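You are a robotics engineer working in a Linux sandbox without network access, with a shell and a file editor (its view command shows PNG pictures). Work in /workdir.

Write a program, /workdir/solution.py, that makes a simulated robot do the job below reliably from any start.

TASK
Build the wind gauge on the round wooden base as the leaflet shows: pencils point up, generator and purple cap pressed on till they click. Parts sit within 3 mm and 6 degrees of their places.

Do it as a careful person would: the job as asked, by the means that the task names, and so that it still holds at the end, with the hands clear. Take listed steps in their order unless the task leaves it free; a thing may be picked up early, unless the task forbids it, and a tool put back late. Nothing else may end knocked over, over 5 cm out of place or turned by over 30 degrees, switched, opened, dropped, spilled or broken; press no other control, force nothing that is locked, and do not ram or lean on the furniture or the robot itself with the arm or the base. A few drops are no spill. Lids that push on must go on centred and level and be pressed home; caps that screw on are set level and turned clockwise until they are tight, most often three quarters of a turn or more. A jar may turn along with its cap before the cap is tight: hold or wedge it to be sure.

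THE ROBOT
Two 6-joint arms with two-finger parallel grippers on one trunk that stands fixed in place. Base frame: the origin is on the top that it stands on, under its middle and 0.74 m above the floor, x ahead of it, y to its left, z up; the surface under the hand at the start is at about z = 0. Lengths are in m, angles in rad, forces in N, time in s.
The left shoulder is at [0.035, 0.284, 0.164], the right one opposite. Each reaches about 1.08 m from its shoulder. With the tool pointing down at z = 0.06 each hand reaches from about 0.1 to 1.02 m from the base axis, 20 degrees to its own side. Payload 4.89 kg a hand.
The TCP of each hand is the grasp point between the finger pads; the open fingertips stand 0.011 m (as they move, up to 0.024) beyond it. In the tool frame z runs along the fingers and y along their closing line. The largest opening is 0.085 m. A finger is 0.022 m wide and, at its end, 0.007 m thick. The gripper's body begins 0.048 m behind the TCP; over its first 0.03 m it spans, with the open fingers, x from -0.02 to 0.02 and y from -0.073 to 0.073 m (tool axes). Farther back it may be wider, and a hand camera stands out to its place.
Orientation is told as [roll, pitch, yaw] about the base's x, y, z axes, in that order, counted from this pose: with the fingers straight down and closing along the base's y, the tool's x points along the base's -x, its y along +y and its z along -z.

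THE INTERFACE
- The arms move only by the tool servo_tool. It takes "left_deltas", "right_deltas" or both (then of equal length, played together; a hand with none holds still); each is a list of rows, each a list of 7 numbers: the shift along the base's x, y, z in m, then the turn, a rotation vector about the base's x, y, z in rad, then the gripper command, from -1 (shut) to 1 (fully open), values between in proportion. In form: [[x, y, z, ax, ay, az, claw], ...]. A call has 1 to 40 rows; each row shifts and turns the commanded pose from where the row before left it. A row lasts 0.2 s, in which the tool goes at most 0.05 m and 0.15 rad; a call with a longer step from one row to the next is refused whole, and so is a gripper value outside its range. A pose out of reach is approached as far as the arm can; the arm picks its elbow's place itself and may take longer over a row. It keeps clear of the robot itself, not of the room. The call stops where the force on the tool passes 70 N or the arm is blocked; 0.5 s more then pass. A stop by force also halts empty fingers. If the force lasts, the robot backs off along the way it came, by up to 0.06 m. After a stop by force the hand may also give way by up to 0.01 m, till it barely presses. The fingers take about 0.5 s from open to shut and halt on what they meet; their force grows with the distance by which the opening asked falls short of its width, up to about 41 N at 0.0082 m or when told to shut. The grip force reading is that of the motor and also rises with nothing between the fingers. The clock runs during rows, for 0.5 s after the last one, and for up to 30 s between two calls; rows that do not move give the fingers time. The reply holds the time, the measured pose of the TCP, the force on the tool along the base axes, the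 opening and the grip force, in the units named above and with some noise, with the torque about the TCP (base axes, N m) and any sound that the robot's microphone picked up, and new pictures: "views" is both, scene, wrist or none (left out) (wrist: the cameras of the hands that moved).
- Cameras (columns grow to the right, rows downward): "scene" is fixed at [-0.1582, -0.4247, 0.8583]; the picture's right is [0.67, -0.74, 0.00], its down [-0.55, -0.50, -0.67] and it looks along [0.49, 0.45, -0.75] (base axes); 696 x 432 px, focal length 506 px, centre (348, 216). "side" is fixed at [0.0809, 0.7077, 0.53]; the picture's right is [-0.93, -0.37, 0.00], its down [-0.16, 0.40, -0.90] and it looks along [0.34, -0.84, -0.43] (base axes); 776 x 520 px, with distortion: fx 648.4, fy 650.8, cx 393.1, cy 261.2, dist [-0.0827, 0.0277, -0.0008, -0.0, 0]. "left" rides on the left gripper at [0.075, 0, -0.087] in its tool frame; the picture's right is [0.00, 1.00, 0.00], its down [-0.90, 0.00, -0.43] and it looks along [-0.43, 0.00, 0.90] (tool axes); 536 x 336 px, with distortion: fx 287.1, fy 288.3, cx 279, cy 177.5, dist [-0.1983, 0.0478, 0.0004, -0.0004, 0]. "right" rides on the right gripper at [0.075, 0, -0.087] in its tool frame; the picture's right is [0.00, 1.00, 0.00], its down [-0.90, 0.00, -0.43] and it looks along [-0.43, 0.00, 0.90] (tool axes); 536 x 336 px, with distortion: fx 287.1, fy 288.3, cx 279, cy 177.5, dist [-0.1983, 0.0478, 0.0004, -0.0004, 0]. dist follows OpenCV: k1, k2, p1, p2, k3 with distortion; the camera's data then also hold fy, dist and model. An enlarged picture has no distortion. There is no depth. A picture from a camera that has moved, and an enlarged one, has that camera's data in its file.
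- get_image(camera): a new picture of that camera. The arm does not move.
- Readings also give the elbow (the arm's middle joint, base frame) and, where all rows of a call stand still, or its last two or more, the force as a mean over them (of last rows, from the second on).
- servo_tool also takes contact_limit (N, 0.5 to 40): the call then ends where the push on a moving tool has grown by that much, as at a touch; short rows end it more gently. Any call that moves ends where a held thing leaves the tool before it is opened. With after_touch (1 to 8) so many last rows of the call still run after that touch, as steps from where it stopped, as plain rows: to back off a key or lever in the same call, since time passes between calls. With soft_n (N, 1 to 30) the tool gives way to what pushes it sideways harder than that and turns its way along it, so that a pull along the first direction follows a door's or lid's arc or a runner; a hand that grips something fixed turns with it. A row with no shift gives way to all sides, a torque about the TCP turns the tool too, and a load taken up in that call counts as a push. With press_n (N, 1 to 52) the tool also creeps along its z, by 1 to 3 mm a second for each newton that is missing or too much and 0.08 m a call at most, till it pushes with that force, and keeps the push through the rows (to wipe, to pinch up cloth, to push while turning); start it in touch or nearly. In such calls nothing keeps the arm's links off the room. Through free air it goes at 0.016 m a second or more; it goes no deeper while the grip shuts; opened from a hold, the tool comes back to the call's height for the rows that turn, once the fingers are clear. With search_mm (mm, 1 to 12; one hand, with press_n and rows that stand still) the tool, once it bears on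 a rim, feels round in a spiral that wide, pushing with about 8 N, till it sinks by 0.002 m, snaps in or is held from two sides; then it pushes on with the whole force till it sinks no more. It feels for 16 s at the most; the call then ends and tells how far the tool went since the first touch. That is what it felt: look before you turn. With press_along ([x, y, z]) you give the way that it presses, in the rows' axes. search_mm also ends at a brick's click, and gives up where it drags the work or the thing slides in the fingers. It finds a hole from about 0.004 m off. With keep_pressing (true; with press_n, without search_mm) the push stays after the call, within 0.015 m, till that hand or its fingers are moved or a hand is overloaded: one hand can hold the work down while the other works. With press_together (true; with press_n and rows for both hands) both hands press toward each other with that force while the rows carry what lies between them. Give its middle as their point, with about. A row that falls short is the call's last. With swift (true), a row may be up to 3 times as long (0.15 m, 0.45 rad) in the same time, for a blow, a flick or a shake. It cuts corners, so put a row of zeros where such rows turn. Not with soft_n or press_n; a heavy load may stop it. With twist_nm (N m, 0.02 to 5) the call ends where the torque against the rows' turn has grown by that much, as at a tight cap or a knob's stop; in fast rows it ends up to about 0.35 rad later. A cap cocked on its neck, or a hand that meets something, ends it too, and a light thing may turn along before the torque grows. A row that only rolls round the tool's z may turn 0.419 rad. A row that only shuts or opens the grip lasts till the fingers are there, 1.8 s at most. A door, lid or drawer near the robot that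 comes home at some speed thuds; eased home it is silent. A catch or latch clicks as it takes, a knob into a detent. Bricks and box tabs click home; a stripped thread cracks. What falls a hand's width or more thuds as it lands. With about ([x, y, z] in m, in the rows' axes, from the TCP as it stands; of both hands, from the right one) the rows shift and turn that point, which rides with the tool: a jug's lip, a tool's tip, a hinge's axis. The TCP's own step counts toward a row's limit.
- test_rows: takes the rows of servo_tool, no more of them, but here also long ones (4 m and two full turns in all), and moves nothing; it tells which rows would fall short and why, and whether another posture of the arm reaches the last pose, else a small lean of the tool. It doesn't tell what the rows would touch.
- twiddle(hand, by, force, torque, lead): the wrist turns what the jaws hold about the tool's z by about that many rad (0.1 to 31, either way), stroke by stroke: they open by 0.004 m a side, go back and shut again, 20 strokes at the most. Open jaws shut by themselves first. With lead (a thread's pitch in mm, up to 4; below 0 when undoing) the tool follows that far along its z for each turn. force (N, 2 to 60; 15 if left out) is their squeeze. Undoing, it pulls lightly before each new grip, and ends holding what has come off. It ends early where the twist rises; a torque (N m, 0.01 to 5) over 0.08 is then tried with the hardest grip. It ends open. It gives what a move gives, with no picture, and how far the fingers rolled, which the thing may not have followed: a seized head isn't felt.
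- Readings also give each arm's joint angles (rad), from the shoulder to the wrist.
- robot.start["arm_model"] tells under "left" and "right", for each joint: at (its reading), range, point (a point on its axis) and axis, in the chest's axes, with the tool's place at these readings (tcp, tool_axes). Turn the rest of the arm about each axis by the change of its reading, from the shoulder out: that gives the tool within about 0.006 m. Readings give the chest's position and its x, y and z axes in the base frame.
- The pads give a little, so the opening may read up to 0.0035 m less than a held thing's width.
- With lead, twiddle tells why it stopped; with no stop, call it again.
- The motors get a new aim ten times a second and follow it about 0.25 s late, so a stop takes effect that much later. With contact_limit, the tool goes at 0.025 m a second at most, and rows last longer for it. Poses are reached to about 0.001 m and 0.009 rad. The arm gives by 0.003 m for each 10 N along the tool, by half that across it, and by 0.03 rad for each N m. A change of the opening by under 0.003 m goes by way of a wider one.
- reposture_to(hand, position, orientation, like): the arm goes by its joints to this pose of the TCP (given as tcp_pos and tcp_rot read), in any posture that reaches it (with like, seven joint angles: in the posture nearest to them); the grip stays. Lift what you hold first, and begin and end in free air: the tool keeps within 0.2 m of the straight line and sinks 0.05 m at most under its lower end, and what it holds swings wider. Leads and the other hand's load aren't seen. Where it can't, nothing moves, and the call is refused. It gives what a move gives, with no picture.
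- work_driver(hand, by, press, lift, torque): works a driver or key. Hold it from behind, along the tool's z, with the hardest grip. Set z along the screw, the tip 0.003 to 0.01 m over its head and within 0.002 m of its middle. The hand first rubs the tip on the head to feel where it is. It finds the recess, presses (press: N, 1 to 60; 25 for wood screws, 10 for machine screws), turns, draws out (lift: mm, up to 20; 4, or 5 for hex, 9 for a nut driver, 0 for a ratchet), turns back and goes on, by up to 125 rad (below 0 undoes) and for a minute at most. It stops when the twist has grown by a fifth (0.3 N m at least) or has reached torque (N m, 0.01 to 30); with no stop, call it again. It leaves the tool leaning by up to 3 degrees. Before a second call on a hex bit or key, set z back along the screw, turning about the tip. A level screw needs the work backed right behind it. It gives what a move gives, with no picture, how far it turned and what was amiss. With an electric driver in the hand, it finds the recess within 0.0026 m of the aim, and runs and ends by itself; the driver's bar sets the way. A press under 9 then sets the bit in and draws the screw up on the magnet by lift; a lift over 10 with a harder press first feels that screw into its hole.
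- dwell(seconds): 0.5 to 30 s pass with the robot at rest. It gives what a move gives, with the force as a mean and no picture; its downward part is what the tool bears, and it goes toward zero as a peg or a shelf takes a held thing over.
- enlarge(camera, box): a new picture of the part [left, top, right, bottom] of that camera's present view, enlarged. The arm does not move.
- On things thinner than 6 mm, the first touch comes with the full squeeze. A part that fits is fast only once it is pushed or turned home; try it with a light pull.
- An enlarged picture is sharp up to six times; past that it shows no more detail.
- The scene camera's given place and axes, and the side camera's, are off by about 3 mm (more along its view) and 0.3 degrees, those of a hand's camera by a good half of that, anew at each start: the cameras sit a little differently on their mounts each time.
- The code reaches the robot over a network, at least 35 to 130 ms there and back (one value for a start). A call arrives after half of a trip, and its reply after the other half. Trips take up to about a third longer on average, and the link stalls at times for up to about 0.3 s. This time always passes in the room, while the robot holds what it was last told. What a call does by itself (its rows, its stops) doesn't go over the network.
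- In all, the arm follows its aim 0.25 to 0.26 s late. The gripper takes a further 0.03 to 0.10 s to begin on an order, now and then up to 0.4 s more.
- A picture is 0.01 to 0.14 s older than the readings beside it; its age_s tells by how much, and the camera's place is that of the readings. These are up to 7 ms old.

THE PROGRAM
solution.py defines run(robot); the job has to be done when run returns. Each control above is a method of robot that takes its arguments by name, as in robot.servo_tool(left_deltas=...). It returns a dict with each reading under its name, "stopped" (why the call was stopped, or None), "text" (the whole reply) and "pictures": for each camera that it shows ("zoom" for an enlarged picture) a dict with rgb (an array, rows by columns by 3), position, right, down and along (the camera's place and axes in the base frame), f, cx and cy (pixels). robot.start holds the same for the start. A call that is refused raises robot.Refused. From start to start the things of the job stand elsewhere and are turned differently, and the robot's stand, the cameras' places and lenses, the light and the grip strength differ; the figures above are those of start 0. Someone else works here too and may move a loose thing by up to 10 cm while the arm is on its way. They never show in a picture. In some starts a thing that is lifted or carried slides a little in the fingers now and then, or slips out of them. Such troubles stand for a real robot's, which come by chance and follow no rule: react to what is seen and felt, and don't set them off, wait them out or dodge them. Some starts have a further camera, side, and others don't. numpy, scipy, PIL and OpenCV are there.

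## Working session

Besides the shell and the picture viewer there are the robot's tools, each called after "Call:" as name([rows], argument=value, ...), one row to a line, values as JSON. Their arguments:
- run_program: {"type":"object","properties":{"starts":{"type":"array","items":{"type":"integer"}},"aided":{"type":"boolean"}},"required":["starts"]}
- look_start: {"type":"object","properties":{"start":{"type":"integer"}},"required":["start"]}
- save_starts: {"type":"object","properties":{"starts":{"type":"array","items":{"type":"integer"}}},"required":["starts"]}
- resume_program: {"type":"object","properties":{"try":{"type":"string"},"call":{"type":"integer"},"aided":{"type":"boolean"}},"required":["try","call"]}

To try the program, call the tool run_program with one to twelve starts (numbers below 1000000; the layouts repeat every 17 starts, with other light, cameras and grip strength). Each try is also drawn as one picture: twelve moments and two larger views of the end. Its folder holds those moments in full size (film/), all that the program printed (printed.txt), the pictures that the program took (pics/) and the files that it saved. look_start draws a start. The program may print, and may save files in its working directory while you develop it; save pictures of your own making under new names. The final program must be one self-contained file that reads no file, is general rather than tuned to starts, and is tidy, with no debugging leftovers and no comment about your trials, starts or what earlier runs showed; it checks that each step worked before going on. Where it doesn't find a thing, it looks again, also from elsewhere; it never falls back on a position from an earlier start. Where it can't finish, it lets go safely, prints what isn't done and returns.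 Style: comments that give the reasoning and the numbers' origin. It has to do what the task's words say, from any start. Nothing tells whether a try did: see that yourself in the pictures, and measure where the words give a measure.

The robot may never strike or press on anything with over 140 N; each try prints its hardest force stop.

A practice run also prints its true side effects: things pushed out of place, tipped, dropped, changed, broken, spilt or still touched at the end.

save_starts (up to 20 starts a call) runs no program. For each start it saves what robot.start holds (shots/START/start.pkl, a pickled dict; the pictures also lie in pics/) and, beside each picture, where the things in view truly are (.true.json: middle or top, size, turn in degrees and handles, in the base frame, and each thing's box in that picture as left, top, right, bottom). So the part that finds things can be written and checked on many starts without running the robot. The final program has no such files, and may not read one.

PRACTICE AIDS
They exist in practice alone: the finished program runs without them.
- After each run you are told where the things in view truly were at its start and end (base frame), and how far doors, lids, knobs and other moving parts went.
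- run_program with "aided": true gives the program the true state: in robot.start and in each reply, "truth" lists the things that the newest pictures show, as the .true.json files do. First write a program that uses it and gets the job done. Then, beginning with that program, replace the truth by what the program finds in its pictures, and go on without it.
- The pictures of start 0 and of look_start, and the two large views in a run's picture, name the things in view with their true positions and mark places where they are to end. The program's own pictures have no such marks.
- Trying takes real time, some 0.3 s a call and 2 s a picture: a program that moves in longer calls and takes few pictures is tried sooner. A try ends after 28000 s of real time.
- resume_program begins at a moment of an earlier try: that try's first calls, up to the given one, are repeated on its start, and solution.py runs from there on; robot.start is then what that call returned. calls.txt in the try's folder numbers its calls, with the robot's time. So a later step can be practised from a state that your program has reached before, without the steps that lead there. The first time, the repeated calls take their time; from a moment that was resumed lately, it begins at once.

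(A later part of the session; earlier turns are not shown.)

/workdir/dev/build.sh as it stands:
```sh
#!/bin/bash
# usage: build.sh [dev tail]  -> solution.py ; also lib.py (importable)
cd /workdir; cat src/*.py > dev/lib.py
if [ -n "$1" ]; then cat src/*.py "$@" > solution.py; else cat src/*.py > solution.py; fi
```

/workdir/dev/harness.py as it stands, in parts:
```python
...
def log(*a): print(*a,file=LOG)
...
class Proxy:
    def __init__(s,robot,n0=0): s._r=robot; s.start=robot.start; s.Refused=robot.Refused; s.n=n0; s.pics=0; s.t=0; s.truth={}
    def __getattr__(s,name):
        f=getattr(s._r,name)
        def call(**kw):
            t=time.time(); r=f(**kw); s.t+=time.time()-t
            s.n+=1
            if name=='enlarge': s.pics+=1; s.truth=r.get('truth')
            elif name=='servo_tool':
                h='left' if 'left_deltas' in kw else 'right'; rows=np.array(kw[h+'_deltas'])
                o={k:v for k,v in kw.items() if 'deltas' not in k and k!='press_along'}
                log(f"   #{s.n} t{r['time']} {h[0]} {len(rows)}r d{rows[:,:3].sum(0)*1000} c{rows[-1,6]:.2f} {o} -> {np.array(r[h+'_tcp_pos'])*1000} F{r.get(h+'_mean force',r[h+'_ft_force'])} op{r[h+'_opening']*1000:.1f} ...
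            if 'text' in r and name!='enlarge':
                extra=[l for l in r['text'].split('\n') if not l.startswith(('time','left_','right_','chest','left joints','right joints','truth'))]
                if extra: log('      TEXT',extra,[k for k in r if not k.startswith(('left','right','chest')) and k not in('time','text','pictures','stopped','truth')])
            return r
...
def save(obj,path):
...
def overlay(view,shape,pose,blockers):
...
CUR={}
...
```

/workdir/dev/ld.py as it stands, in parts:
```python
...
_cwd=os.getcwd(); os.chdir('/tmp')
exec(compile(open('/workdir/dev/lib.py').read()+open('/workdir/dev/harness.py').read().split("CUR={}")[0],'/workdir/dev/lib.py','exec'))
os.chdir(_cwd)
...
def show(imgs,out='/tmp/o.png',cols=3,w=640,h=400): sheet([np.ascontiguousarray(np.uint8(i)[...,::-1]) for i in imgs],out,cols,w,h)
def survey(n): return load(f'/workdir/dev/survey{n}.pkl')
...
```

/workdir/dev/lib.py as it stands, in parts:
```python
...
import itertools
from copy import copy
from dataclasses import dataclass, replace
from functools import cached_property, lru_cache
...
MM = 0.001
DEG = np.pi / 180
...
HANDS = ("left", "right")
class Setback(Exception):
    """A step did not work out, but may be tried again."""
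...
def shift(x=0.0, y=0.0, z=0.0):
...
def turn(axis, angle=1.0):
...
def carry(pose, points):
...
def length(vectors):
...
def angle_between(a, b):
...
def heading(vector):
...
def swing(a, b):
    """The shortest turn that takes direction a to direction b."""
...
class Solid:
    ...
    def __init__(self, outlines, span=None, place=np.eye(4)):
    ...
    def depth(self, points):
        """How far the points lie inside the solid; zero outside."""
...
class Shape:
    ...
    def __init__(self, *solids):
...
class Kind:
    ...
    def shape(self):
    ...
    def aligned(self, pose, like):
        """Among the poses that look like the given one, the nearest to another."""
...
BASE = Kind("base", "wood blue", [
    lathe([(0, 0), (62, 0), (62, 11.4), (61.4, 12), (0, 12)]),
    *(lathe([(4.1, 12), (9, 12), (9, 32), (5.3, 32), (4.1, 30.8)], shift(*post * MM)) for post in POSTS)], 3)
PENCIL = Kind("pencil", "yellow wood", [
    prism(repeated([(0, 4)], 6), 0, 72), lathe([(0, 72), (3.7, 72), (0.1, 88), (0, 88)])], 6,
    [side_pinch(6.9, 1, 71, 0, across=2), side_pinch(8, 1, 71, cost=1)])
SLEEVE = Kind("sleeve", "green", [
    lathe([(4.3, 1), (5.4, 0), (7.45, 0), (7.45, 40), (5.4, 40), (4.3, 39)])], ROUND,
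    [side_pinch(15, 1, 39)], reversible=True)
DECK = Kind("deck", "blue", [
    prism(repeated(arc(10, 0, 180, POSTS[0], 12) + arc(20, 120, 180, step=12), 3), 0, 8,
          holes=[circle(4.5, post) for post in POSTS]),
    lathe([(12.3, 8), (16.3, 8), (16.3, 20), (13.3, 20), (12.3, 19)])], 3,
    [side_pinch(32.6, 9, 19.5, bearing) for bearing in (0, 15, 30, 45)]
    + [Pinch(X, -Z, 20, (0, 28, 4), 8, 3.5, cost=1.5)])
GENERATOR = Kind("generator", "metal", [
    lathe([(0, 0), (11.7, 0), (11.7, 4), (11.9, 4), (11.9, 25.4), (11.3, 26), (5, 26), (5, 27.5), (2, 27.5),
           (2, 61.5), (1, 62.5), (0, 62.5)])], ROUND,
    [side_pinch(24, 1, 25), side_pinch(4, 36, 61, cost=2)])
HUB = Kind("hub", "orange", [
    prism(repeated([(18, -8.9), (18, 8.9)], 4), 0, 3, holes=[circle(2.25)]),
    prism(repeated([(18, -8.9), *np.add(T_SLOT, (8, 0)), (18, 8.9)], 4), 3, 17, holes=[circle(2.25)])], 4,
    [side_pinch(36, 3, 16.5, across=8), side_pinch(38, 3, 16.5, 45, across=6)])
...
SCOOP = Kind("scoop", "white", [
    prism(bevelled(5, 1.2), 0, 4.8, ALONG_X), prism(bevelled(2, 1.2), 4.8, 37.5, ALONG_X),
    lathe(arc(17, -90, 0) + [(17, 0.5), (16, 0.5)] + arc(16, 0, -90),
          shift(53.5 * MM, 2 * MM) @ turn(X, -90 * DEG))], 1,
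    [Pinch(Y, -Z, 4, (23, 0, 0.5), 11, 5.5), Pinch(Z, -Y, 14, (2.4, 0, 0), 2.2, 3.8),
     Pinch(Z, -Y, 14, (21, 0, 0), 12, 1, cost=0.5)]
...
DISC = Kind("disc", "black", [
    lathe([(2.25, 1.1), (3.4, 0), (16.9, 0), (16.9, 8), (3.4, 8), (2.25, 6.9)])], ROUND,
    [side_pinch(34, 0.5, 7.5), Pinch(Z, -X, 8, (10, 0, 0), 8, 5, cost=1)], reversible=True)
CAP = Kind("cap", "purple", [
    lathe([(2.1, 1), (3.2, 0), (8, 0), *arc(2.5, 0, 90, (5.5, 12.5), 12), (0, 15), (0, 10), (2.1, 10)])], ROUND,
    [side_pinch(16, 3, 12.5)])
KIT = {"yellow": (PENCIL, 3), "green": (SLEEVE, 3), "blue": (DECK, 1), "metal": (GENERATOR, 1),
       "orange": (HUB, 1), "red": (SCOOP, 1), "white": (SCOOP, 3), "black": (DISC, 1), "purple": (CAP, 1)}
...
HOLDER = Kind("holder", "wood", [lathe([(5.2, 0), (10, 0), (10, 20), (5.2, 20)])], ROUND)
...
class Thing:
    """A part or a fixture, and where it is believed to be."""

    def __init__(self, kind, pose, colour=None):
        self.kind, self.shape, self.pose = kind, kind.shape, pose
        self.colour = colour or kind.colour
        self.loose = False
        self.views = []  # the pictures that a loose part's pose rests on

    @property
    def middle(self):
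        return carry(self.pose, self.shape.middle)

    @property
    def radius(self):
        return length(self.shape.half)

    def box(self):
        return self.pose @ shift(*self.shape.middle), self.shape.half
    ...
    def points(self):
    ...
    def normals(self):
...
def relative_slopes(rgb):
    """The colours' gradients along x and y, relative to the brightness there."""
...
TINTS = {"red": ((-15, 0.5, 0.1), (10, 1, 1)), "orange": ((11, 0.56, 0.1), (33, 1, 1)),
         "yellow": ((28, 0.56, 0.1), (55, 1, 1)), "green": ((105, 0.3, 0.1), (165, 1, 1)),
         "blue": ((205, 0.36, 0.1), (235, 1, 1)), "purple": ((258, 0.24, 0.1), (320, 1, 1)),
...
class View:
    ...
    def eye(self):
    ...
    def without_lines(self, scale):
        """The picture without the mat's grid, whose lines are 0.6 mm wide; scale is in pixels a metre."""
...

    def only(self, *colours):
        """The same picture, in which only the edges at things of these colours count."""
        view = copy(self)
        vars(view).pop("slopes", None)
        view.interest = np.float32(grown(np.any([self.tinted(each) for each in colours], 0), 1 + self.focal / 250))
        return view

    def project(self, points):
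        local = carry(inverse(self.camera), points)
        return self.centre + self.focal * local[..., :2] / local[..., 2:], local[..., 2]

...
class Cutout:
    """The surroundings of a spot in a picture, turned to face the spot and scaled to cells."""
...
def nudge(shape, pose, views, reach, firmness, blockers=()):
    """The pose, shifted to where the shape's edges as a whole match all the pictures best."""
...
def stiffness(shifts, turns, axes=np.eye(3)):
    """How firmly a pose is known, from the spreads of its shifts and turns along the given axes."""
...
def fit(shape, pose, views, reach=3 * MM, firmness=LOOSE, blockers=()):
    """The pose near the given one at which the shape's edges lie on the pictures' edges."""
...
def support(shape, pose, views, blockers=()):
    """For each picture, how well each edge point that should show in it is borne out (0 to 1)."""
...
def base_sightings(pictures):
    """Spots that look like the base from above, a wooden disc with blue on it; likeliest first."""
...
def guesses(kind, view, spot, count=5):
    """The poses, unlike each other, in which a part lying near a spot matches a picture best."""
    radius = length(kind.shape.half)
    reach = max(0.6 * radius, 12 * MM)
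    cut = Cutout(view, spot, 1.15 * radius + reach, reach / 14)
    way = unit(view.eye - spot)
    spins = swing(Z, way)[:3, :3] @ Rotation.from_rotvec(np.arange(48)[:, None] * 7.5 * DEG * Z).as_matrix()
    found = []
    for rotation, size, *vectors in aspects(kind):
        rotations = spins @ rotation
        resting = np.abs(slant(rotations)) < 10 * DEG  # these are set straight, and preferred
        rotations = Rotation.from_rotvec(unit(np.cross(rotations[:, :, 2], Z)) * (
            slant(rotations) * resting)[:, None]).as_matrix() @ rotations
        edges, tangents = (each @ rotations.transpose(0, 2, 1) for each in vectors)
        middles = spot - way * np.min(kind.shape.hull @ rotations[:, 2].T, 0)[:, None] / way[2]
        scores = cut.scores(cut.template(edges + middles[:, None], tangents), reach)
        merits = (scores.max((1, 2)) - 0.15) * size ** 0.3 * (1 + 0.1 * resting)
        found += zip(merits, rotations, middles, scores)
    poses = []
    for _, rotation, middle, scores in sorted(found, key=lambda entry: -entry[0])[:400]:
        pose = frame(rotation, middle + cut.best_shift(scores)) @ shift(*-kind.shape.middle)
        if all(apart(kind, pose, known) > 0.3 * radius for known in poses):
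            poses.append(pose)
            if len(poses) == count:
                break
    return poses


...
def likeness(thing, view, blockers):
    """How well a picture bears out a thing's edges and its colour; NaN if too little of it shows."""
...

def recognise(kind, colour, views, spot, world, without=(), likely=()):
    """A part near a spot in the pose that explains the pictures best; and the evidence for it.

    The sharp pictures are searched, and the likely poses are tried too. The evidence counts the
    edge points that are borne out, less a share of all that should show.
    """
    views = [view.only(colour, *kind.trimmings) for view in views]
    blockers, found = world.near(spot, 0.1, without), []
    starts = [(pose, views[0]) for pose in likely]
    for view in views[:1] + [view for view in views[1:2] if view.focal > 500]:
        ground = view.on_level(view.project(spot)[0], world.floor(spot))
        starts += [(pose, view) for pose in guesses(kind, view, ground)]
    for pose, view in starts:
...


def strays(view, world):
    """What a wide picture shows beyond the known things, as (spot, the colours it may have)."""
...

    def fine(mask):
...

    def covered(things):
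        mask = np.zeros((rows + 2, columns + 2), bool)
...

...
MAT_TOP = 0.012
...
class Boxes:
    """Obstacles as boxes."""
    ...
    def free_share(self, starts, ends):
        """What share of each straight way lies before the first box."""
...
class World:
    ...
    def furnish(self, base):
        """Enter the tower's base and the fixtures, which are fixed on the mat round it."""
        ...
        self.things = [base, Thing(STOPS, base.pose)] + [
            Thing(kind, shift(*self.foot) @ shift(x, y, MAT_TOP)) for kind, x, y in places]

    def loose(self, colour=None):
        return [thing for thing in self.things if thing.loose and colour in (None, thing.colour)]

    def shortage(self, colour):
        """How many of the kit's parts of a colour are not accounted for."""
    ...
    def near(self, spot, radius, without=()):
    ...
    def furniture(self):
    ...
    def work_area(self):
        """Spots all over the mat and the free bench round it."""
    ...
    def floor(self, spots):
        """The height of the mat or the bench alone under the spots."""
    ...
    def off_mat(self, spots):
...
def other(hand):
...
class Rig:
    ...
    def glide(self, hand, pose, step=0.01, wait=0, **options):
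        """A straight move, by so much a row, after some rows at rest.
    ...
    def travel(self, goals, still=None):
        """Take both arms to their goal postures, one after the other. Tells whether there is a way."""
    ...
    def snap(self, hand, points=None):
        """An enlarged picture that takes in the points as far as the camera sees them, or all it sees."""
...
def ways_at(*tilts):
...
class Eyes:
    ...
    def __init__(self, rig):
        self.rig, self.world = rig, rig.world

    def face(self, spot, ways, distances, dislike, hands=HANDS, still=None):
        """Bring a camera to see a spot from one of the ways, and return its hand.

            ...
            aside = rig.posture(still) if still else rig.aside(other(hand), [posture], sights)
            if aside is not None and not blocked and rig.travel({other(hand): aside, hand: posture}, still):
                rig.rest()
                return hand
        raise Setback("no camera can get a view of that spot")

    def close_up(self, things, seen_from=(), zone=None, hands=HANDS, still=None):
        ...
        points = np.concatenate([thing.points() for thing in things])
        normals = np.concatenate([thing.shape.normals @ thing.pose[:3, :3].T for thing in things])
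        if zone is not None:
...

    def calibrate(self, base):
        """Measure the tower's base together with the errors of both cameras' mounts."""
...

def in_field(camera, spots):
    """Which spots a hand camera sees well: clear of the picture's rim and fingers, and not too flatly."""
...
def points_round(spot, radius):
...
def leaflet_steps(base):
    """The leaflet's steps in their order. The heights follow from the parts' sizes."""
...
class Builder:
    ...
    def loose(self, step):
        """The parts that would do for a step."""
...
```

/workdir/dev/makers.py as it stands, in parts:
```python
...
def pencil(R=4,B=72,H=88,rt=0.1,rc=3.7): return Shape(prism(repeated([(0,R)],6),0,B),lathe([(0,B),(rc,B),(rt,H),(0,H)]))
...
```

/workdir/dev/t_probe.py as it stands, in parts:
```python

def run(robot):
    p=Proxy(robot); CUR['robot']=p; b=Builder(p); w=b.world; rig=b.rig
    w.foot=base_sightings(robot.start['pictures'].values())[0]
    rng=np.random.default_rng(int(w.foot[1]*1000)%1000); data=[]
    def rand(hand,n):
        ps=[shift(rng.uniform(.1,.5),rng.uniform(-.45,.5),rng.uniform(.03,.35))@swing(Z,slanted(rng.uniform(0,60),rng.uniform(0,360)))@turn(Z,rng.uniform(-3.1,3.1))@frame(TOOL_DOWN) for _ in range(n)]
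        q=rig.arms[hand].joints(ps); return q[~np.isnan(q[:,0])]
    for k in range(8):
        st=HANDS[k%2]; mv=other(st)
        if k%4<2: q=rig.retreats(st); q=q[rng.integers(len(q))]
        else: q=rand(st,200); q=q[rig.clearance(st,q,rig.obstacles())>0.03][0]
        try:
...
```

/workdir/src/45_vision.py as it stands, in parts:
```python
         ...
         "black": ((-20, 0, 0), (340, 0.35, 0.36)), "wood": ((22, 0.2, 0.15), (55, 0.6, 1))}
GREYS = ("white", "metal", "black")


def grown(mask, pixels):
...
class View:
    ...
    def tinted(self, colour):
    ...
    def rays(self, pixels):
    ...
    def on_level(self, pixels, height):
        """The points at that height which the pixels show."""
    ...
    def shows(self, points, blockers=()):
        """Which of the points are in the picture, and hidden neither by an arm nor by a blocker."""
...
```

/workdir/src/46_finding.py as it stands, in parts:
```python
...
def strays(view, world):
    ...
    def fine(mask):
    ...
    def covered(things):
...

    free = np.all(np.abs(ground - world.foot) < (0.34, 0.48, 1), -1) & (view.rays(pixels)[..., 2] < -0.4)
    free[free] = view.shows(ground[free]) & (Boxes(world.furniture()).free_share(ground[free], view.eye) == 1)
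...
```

View /tmp/o.png

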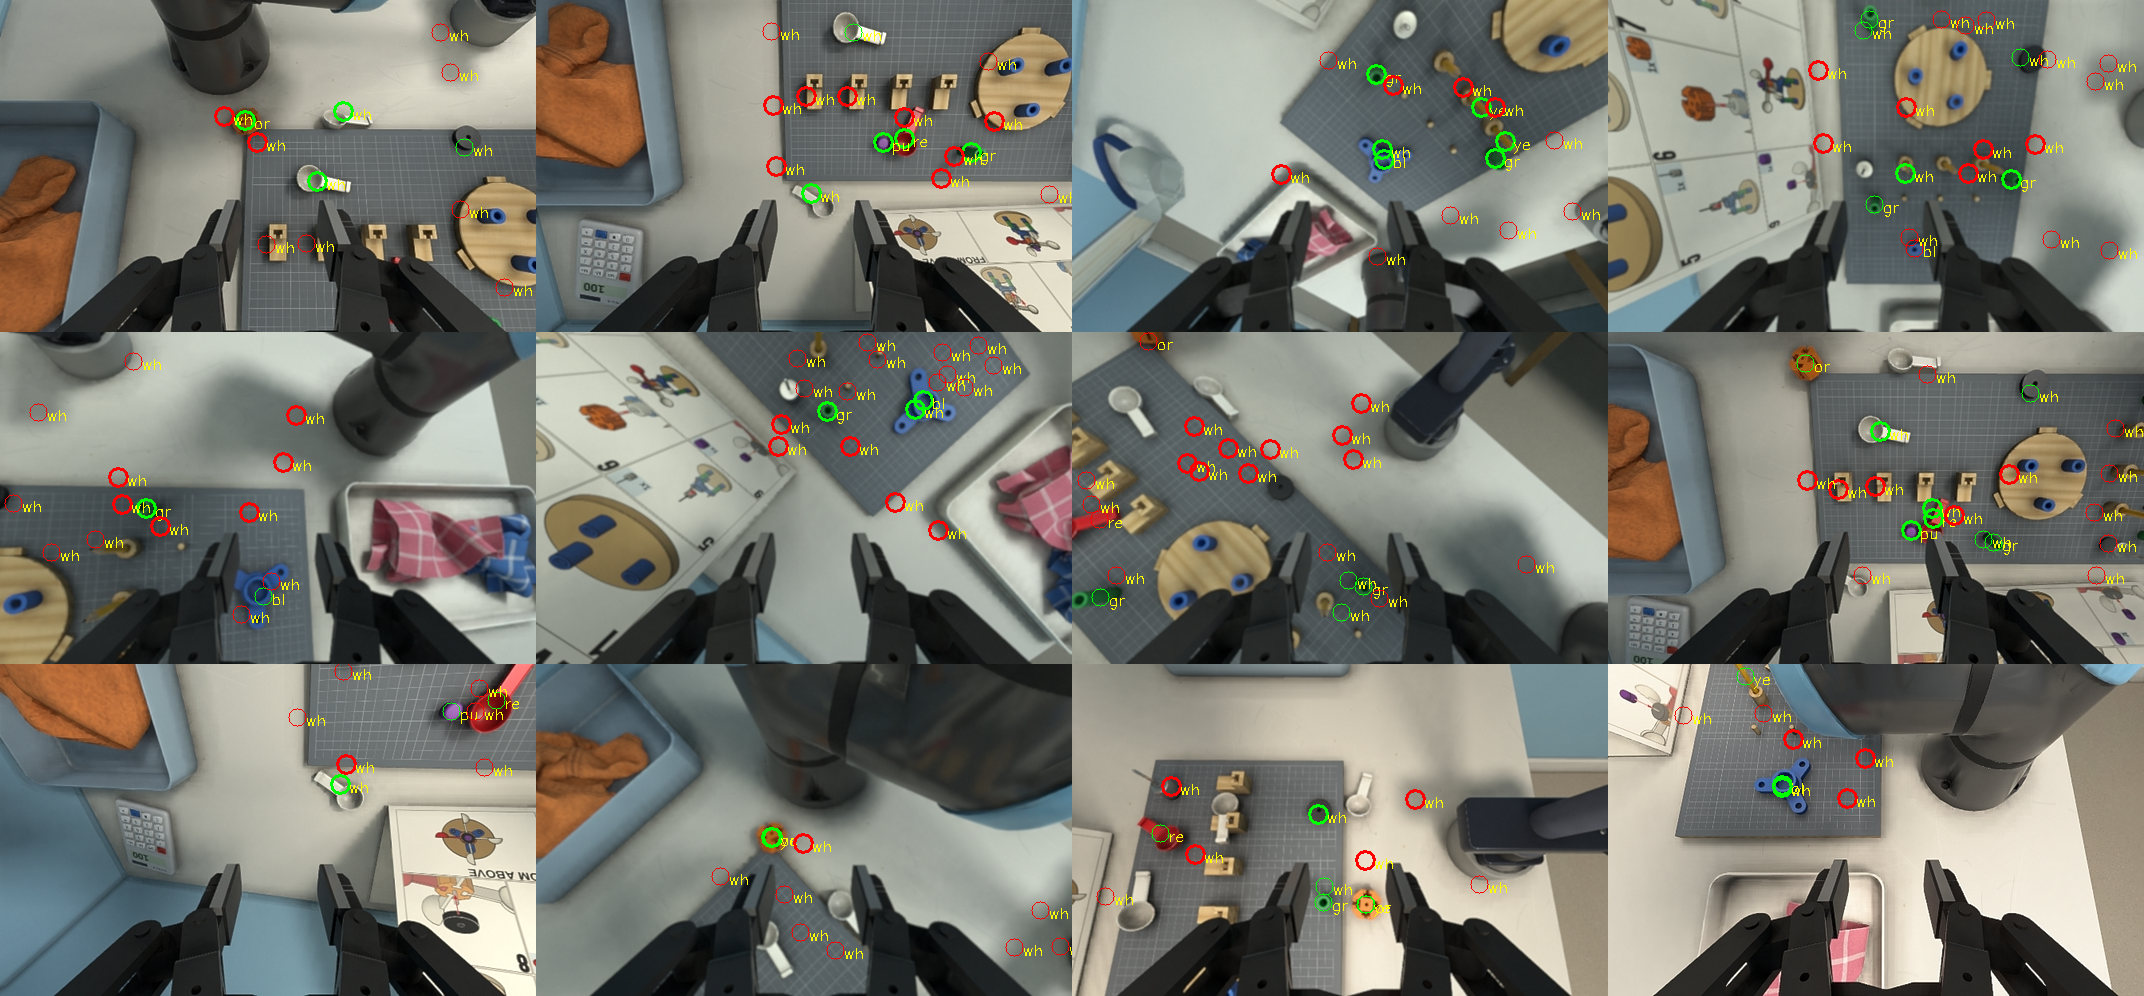

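```bash
cd /workdir && cat > dev/e_v4.py <<'EOF'
from ld import *
ims=[]
for n,i in((15,0),(15,6),(1,0),(4,0),(16,0),(12,2)):
    out,truth,pose,err=survey(n); v=[v for t,v in out if t=='wide'][i]; scale=v.focal/v.eye[2]
    pl=v.without_lines(scale)
    r=[length(np.concatenate(relative_slopes(cv2.GaussianBlur(pl,(0,0),s)),-1)) for s in(0.8,3)]
    ims+=[v.rgb,np.dstack([np.clip((r[0]-1.2*r[1])*255/0.06,0,255)]*3)]
show(ims,cols=4,w=536,h=332)
EOF
dev/py dev/e_v4.py
```

```text
(no output)
```

View /tmp/o.png

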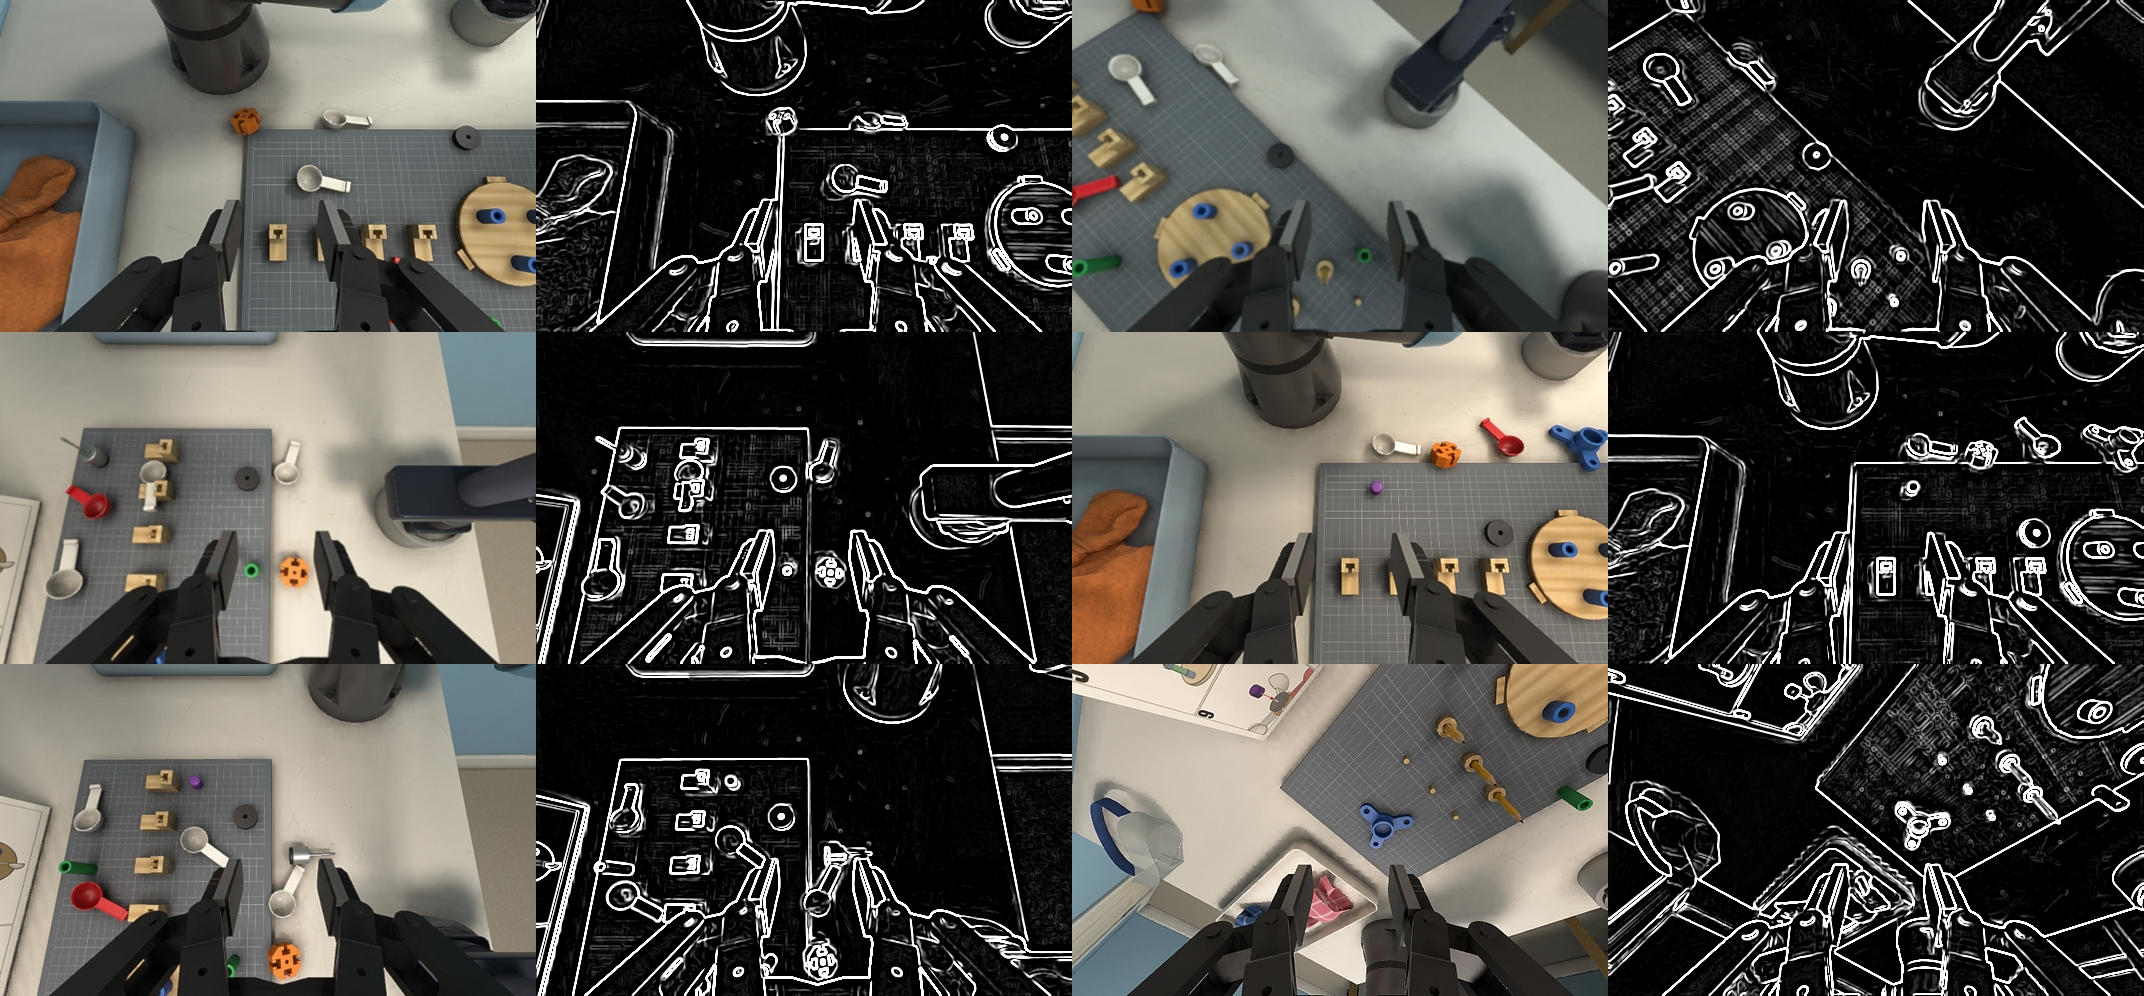

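```bash
cd /workdir && python - <<'EOF'
p='src/46_finding.py'; s=open(p).read()
a=s.index("    free = np.all(np.abs(ground - world.foot)")
s=s[:a]+'''    free = np.all(np.abs(ground - world.foot) < (0.31, 0.48, 1), -1) & (view.rays(pixels)[..., 2] < -0.4)
    free[free] = view.shows(ground[free]) & (Boxes(world.furniture()).free_share(ground[free], view.eye) == 1)
    free = ~grown(~fine(free), 4)
    masks = {}
    for colour in [colour for colour in KIT if colour not in GREYS]:
        alike = WARM if colour in WARM else [colour]
        masks[colour,] = view.tinted(colour) & free & ~covered(
            thing for thing in world.things if {thing.colour, *thing.kind.trimmings} & set(alike))
    # The grey parts show by their edges, which are sharper than those of shadows.
    sharp, soft = (length(np.dstack(relative_slopes(cv2.GaussianBlur(view.without_lines(scale), (0, 0), blur))))
                   for blur in (0.8, 3))
    rims = [np.abs(world.off_mat(view.on_level(pixels, level))) < 3 * MM for level in (0, MAT_TOP / 2, MAT_TOP)]
    masks[GREYS] = (sharp - 1.2 * soft > 0.03) & free & ~covered(world.things) & ~grown(
        fine(np.any(rims, 0)) | np.any(list(masks.values()), 0), 3)
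    found = []
    for colours, mask in masks.items():
        spread = 0.35 * length(KIT[colours[0]][0].shape.half) * scale
        area = cv2.GaussianBlur(np.float32(mask), (0, 0), spread) * 2 * np.pi * (spread / scale) ** 2
        least = 70e-6 if colours == GREYS else 35e-6  # a third of what the faintest part gives
        peaks = (area > least) & (area == cv2.dilate(area, np.ones((int(3 * spread),) * 2)))
        spots = view.on_level(np.argwhere(peaks)[np.argsort(-area[peaks]), ::-1], MAT_TOP + 8 * MM)
        found += [(spot, colours) for spot in spots]
    return found


'''
open(p,'w').write(s)
p='src/45_vision.py'; s=open(p).read()
s=s.replace('''GREYS = ("white", "metal", "black")
''','''GREYS = ("white", "metal", "black")
WARM = ("wood", "yellow", "orange")  # these shade into each other
''')
open(p,'w').write(s)
EOF
dev/build.sh; dev/py dev/e_st.py 15 1 2 4 5 6 7 8 10 11 12 14 16
```

```text
15 false 9 missed ['wind scoop'] [2 2 2 3 1 1 2 3 2 2 2 0 1 1 2] t0.1
1 false 15 missed ['wind scoop'] [2 2 2 2 1 3 2 2 1 1 1 0 1 1 2] t0.1
2 false 14 missed [] [1 1 1 1 1 1 3 1 3 1 2 1 1 2 1] t0.2
4 false 8 missed [] [2 3 2 1 1 2 2 2 2 1 2 1 3 2 2] t0.1
5 false 14 missed ['wind scoop'] [2 1 1 1 1 1 2 2 2 1 1 0 2 1 2] t0.2
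6 false 13 missed ['half pencil', 'wind scoop', 'wind scoop'] [1 1 0 2 1 4 3 4 2 0 0 1 3 3 2] t0.2
7 false 8 missed [] [1 2 1 1 1 1 1 1 1 1 1 3 2 1 2] t0.2
8 false 11 missed ['half pencil', 'wind scoop'] [1 4 0 1 1 3 3 2 3 0 2 2 3 3 1] t0.2
10 false 8 missed [] [1 3 2 3 1 1 1 1 2 1 2 1 2 2 2] t0.2
11 false 11 missed [] [1 1 1 2 1 3 1 8 3 3 2 2 1 1 2] t0.2
12 false 10 missed [] [3 2 2 1 1 2 2 4 1 2 2 2 2 1 1] t0.1
14 false 7 missed ['half pencil', 'half pencil'] [0 2 0 3 1 2 1 2 3 1 3 2 2 1 3] t0.2
16 false 7 missed ['wind scoop'] [1 1 1 2 1 2 3 3 1 2 3 0 2 2 2] t0.2
```

View /tmp/o.png

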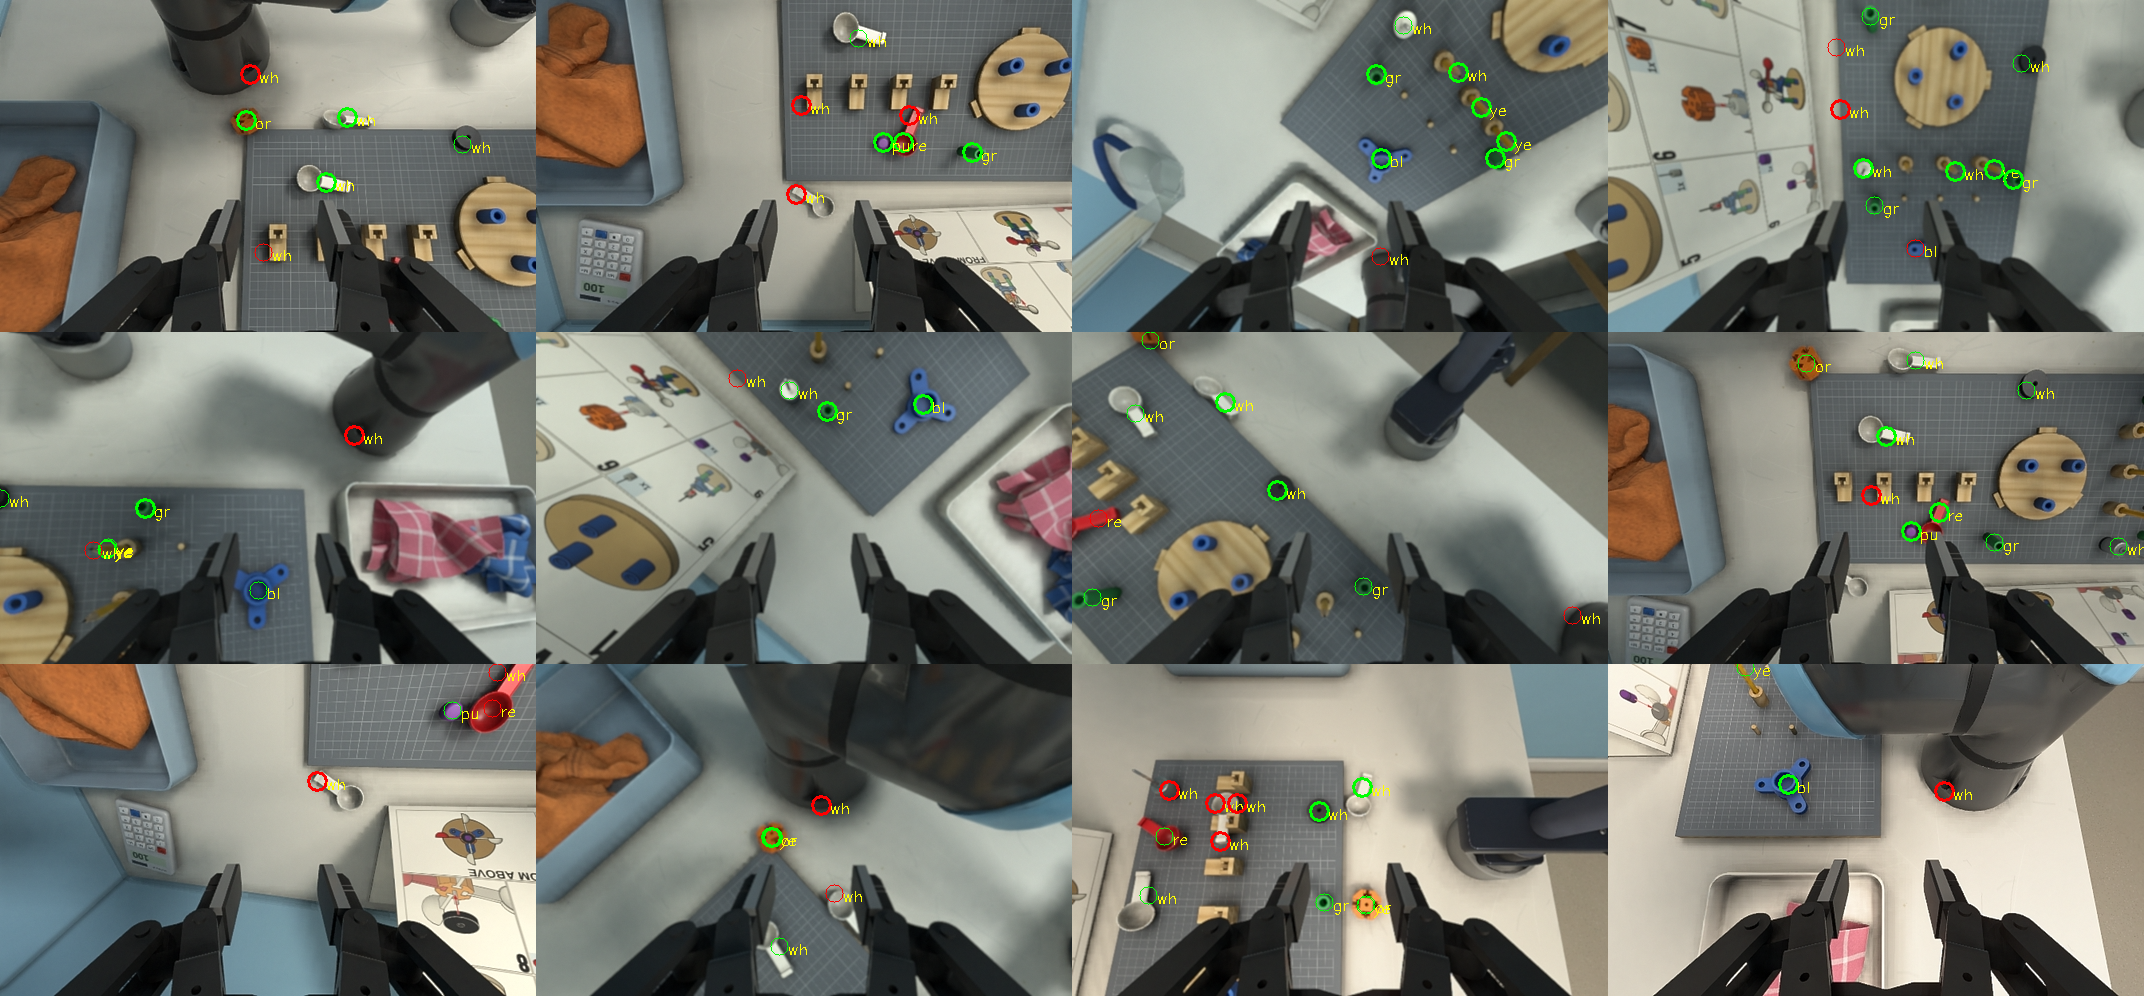

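```bash
cd /workdir && python - <<'EOF'
p='src/30_parts.py'; s=open(p).read()
a=s.index("    def __init__(self, kind, pose, colour=None):"); b=s.index("    @property\n    def middle")
s=s[:a]+'''    def __init__(self, kind, pose, colour=None, loose=False):
        self.kind, self.shape, self.pose = kind, kind.shape, pose
        self.colour, self.loose = colour or kind.colour, loose

'''+s[b:]
open(p,'w').write(s)

p='src/45_vision.py'; s=open(p).read()
s=s.replace('"yellow": ((28, 0.56, 0.1)','"yellow": ((28, 0.42, 0.1)')
a=s.index("    def only(self"); b=s.index("    def project(")
s=s[:a]+'''    def within(self, mask):
        """The same picture, in which only the edges within a mask count."""
        view = copy(self)
        vars(view).pop("slopes", None)
        view.interest = self.interest * mask
        return view

    def only(self, *colours):
        return self.within(grown(np.any([self.tinted(each) for each in colours], 0), 1 + self.focal / 250))

    def silhouette(self, things, margin):
        """The pixels that things cover, with a margin round them."""
        rows, columns = self.rgb.shape[:2]
        covered = np.zeros((rows, columns), bool)
        for thing in things:
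            pixels, depths = self.project(thing.points())
            if depths.min() > 0.02:
                mask = np.zeros((rows + 2, columns + 2), bool)
                mask[tuple(np.clip(pixels + 1.5, 0, (columns + 1, rows + 1)).astype(int).T[::-1])] = True
                covered |= grown(mask[1:-1, 1:-1], 1 + (margin + MM) * self.focal / depths.mean())
        return covered

'''+s[b:]
open(p,'w').write(s)

p='src/46_finding.py'; s=open(p).read()
s=s.replace('''    reach = max(0.6 * radius, 12 * MM)
    cut = Cutout(view, spot, 1.15 * radius + reach, reach / 14)
''','''    reach = max(0.85 * radius, 14 * MM)
    cut = Cutout(view, spot, 1.15 * radius + reach, reach / 19)
''')
a=s.index("def recognise("); b=s.index("def strays(")
s=s[:a]+'''def recognise(kind, colour, views, spot, world, likely=()):
    """A part near a spot in the pose that explains the pictures best; and the evidence for it.

    The first picture is searched, and the second too if it is enlarged; the likely poses are
    tried as well. The evidence counts the edge points that are borne out, less a share of all.
    """
    views = [view.only(colour, *kind.trimmings) for view in views]
    blockers, found = world.near(spot, 0.1), []
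    starts = [(pose, views[0]) for pose in likely]
    for view in views[:1] + [view for view in views[1:2] if view.focal > 400]:
        ground = view.on_level(view.project(spot)[0], world.floor(spot))
        rest = view.within(~view.silhouette([each for each in blockers if each.colour in shades(colour)], 0))
        starts += [(pose, view) for pose in guesses(kind, rest, ground)]
    for pose, view in starts:
        # One picture hardly tells the distance: take it that the part lies on the ground...
        pose = fit(kind.shape, pose, [view], 5 * MM, stiffness((0.01, 0.01, 0.001), 0.15), blockers)
        if len(views) > 1:  # ...unless the others show it further along the line of sight
            sight = swing(Z, view.eye - pose[:3, 3])[:3, :3]
            pose = nudge(kind.shape, pose, views, 24 * MM, stiffness((MM, MM, 0.01), 1, sight), blockers)
            pose = fit(kind.shape, pose, views, 4 * MM, stiffness(0.005, 0.2), blockers)
        part = Thing(kind, pose, colour, loose=True)
        buried = np.mean(part.points()[:, 2] < world.floor(part.points()) - 3 * MM)
        borne = np.concatenate(support(kind.shape, pose, views, blockers))
        found.append((np.sum(borne - 0.35) - buried * len(borne), part))
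    return max(found, key=lambda entry: entry[0])


'''+s[b:]
a=s.index("    def covered(things):"); b=s.index("    free = np.all(np.abs(ground")
s=s[:a]+s[b:]
s=s.replace("    free = ~grown(~fine(free), 4)\n","    free = ~grown(~fine(free), 6)\n")
s=s.replace('''        alike = WARM if colour in WARM else [colour]
        masks[colour,] = view.tinted(colour) & free & ~covered(
            thing for thing in world.things if {thing.colour, *thing.kind.trimmings} & set(alike))
''','''        known = [thing for thing in world.things if {thing.colour, *thing.kind.trimmings} & set(shades(colour))]
        masks[colour,] = view.tinted(colour) & free & ~view.silhouette(known, 3 * MM)
''')
s=s.replace("~covered(world.things)","~view.silhouette(world.things, 3 * MM)")
open(p,'w').write(s)
p='src/45_vision.py'; s=open(p).read()
s=s.replace('''WARM = ("wood", "yellow", "orange")  # these shade into each other
''','''

def shades(colour):
    """The colours that one can be mistaken for."""
    return next(family for family in (GREYS, ("wood", "yellow", "orange"), (colour,)) if colour in family)
''')
open(p,'w').write(s)

p='src/48_room.py'; s=open(p).read()
s=s.replace('''            Thing(kind, shift(*self.foot) @ shift(x, y, MAT_TOP)) for kind, x, y in places]
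''','''            Thing(kind, shift(*self.foot) @ shift(x, y, MAT_TOP)) for kind, x, y in places]
        # Until a look shows otherwise, each holder counts as having its pencil.
        self.things += [Thing(PENCIL, thing.pose, loose=True) for thing in self.things if thing.kind is HOLDER]
''')
open(p,'w').write(s)

p='src/60_eyes.py'; s=open(p).read()
s=s.replace('''        self.rig, self.world = rig, rig.world
''','''        self.rig, self.world = rig, rig.world
        self.recent = []  # the wide pictures of the present search
        self.blanks = []  # spots that caught the eye, but where no part was found
''')
s=s.replace('''            if aside is not None and not blocked and rig.travel({other(hand): aside, hand: posture}, still):
                rig.rest()
                return hand
''','''            with suppress(Setback):
                if aside is not None and not blocked and rig.travel({other(hand): aside, hand: posture}, still):
                    rig.rest()
                    return hand
''')
s=s.replace("np.concatenate([thing.shape.normals @ thing.pose[:3, :3].T for thing in things])","np.concatenate([thing.normals() for thing in things])")
a=s.index("    def calibrate(self"); b=s.index("def in_field")
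s=s[:a]+'''    # The base

    def start_pictures(self):
        """The start's pictures; and then, if more are wanted, those of the hands as they turn."""
        yield self.rig.robot.start["pictures"].values()
        for angle, hand in itertools.product((50, -100, 50), HANDS):
            self.rig.glide(hand, self.rig.pose(hand) @ turn(Z, angle * DEG), 0.025)
            yield self.rig.robot.get_image(camera=hand)["pictures"].values()

    def find_base(self):
        """Find the tower's base, and with it the room."""
        for pictures in self.start_pictures():
            for spot in base_sightings(pictures)[:3]:
                self.world.foot = spot
                with suppress(Setback):
                    view = self.rig.snap(self.face(spot, ways_at(0, 15), (0.38,), lambda *_: 0), points_round(spot, 0.09))
                    base = recognise(BASE, "wood", [view], spot, self.world)[1]
                    # The leaflet shows the base with one socket ahead; only then do the stops fit it.
                    pose = BASE.aligned(base.pose, turn(Z, -90 * DEG))
                    base = Thing(BASE, shift(*pose[:2, 3], MAT_TOP) @ turn(Z, heading(pose[:3, 0])))
                    if likeness(base, view, ()) > 0.25 and self.calibrate(base) > 0.55:
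                        self.world.furnish(base)
                        return base
        raise Setback("the wooden base is nowhere to be seen")

    def calibrate(self, base):
        """Measure the base together with the errors of both cameras' mounts. Tells how well all agree."""
        spot, views = carry(base.pose, (0, 0, 0.025)), []
        self.world.foot = spot * (1, 1, 0)

        def alike(_, camera):
            return 3 * max([(np.trace(camera[:3, :3].T @ view.camera[:3, :3]) + 1) / 4
                            for view in views if view.hand == hand], default=0)

        # Near and far views part a camera's shift from its tilt; slanted ones tell its depth.
        for hand in HANDS:
            for tilts, distances in ((0, 15), (0.38,)), ((45,), (0.25, 0.29)), ((0, 15), (0.2, 0.23)), ((45,), (0.25, 0.29)):
                self.face(spot, ways_at(*tilts), distances, alike, [hand])
                views.append(self.rig.snap(hand, points_round(spot, 0.055)))
        base.pose, self.rig.mount_errors = calibrate(base.shape, base.pose, views)
        return min(each.mean() for each in support(base.shape, base.pose, views))

    # The loose parts

    def identify(self, hand, spot, colours, likely=()):
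        """Enlarge a spot, and enter the part of one of the colours that shows there. Returns it, or None."""
        radius = max(length(KIT[colour][0].shape.half) for colour in colours)
        zoom = self.rig.snap(hand, points_round(spot, 1.2 * radius + 0.015))
        others = [view for view in self.recent if view.shows(points_round(spot, 0.02)).all()
                  and angle_between(view.eye - spot, zoom.eye - spot) > 12 * DEG]
        views = [zoom, *sorted(others, key=lambda view: length(view.eye - spot))[:2]]
        found = [recognise(KIT[colour][0], colour, views, spot, self.world, likely) for colour in colours]
        for _, part in sorted(found, key=lambda entry: -entry[0]):
            if likeness(part, zoom, self.world.near(spot, 0.1)) > 0.55:
                self.world.things.append(part)
                return part
        return None

    def review(self, hand, around=None, spare=None):
        """Bring what is known of the loose parts up to date with a wide picture, which is returned.

        This may be limited to the surroundings of a spot, and may spare a part.
        """
        world, view, tried = self.world, self.rig.snap(hand), []
        self.recent.append(view)

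        def matters(spot):
            return in_field(view.camera, spot[None])[0] and (around is None or length(spot - around) < 0.13)

        def is_new(spot, colours):
            spots = tried + ([] if any(world.shortage(colour) > 0 for colour in colours) else self.blanks)
            return all(length(spot - each) > 0.012 for each in spots)

        for part in world.loose():
            if part is not spare and matters(part.middle):
                if likeness(part, view, world.near(part.middle, 0.1, [part])) < 0.4:
                    world.things.remove(part)
                    self.identify(hand, part.middle, [part.colour], [part.pose])
        while news := [stray for stray in strays(view, world) if matters(stray[0]) and is_new(*stray)]:
            tried.append(news[0][0])
            if not self.identify(hand, *news[0]):
                self.blanks.append(tried[-1])
        return view

    def scan(self, spots, until=lambda: False):
        """Review the bench from above, place by place, until all the spots have shown or all is well."""
        self.recent = []
        while len(spots) and not until():
            crowd = length(spots[:, None] - spots) < 0.11
            aimed = crowd[np.argmax(crowd.sum(1) + 30 * length(spots - spots.mean(0)))]
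            middle = spots[aimed].mean(0)

            def uncovered(_, camera):  # by chance, a second scan looks from elsewhere
                return self.rig.random.random() / 2 - in_field(camera, spots).sum() / 30

            with suppress(Setback):
                view = self.review(self.face(middle, ways_at(0, 25), (0.34,), uncovered))
                spots = spots[~(view.shows(spots) & in_field(view.camera, spots))]
            away = length(spots - middle)
            spots = spots[away > max(0.04, away.min(initial=1))]

    def search(self, colours, around=None):
        """Look until no part of the colours is missing: round a spot first, then all over, twice."""
        def complete():
            return all(self.world.shortage(colour) <= 0 for colour in colours)

        spots = self.world.work_area()
        if around is not None:
            self.scan(spots[length((spots - around)[:, :2]) < 0.14], complete)
        for _ in range(2):
            self.scan(spots, complete)
        return complete()


'''+s[b:]
open(p,'w').write(s)
p='src/10_head.py'; s=open(p).read()
s=s.replace("from copy import copy\n","from contextlib import suppress\nfrom copy import copy\n")
open(p,'w').write(s)

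p='dev/harness.py'; s=open(p).read()
s+='''
TK={'half pencil':PENCIL,'spacer sleeve':SLEEVE,'tower deck':DECK,'rotor hub':HUB,'wind scoop':SCOOP,'locking disc':DISC,'small generator':GENERATOR,'spindle cap':CAP}
def terr(th,truth):
    c=[np.array(t['centre']) for t in truth if TK.get(t['name']) is th.kind]
    return min([length(carry(p,th.shape.middle)-x) for p in th.pose@th.kind.symmetries for x in c],default=1)*1000
_rec=recognise
def recognise(kind,colour,views,spot,world,likely=()):
    t=time.time(); ev,th=_rec(kind,colour,views,spot,world,likely); bl=world.near(spot,0.1)
    CUR['k']=CUR.get('k',0)+1; tag=f"rec{CUR['robot'].n:03d}_{CUR['k']}_{colour}"
    log(f"   {tag} at{th.middle*1000} tilt{np.degrees(angle_between(th.pose[:3,2],Z)):.0f} ev{ev:.0f} like{np.array([likeness(th,v,bl) for v in views])} err{terr(th,CUR['robot'].seen.values()):.1f} t{time.time()-t:.1f}")
    cv2.imwrite(tag+'.jpg',np.hstack([cv2.resize(overlay(v,th.shape,th.pose,bl),(536,332),interpolation=cv2.INTER_AREA) for v in views])[...,::-1])
    save((kind,colour,views,spot,world,likely),tag+'.pkl')
    return ev,th
'''
s=s.replace("s.truth={}\n","s.truth={}; s.seen={}\n").replace("s.truth=r.get('truth')\n","s.truth=r.get('truth'); s.seen.update({(t['name'],tuple(t['centre'])):t for t in s.truth or [] if 'centre' in t})\n")
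open(p,'w').write(s)
open('dev/t_survey2.py','w').write('''
def run(robot):
    t0=time.time(); p=Proxy(robot); CUR['robot']=p; b=Builder(p); w=b.world
    try:
        base=b.eyes.find_base(); log('base',base.pose[:3,3]*1000,'call',p.n,'real',round(time.time()-t0))
        b.eyes.scan(w.work_area()); log('scan done; short',{c:w.shortage(c) for c in KIT if w.shortage(c)},'call',p.n,'pics',p.pics,'real',round(time.time()-t0))
        b.eyes.search(KIT); w.unseen=[]; b.steps=leaflet_steps(base); b.eyes.recent=[]
        save((b,p.start),f'ck_{p.n}.pkl')
    except Exception: traceback.print_exc(file=sys.stdout)
    print({c:w.shortage(c) for c in KIT if w.shortage(c)},[(t.colour,round(terr(t,p.seen.values()))) for t in w.loose() if terr(t,p.seen.values())>3],'calls',p.n,'pics',p.pics,'real',round(time.time()-t0),round(p.t))
''')
EOF
dev/build.sh dev/harness.py dev/t_survey2.py; python -c "import ast;ast.parse(open('solution.py').read())"; python -m pyflakes dev/lib.py 2>/dev/null | head
```

```text
(no output)
```

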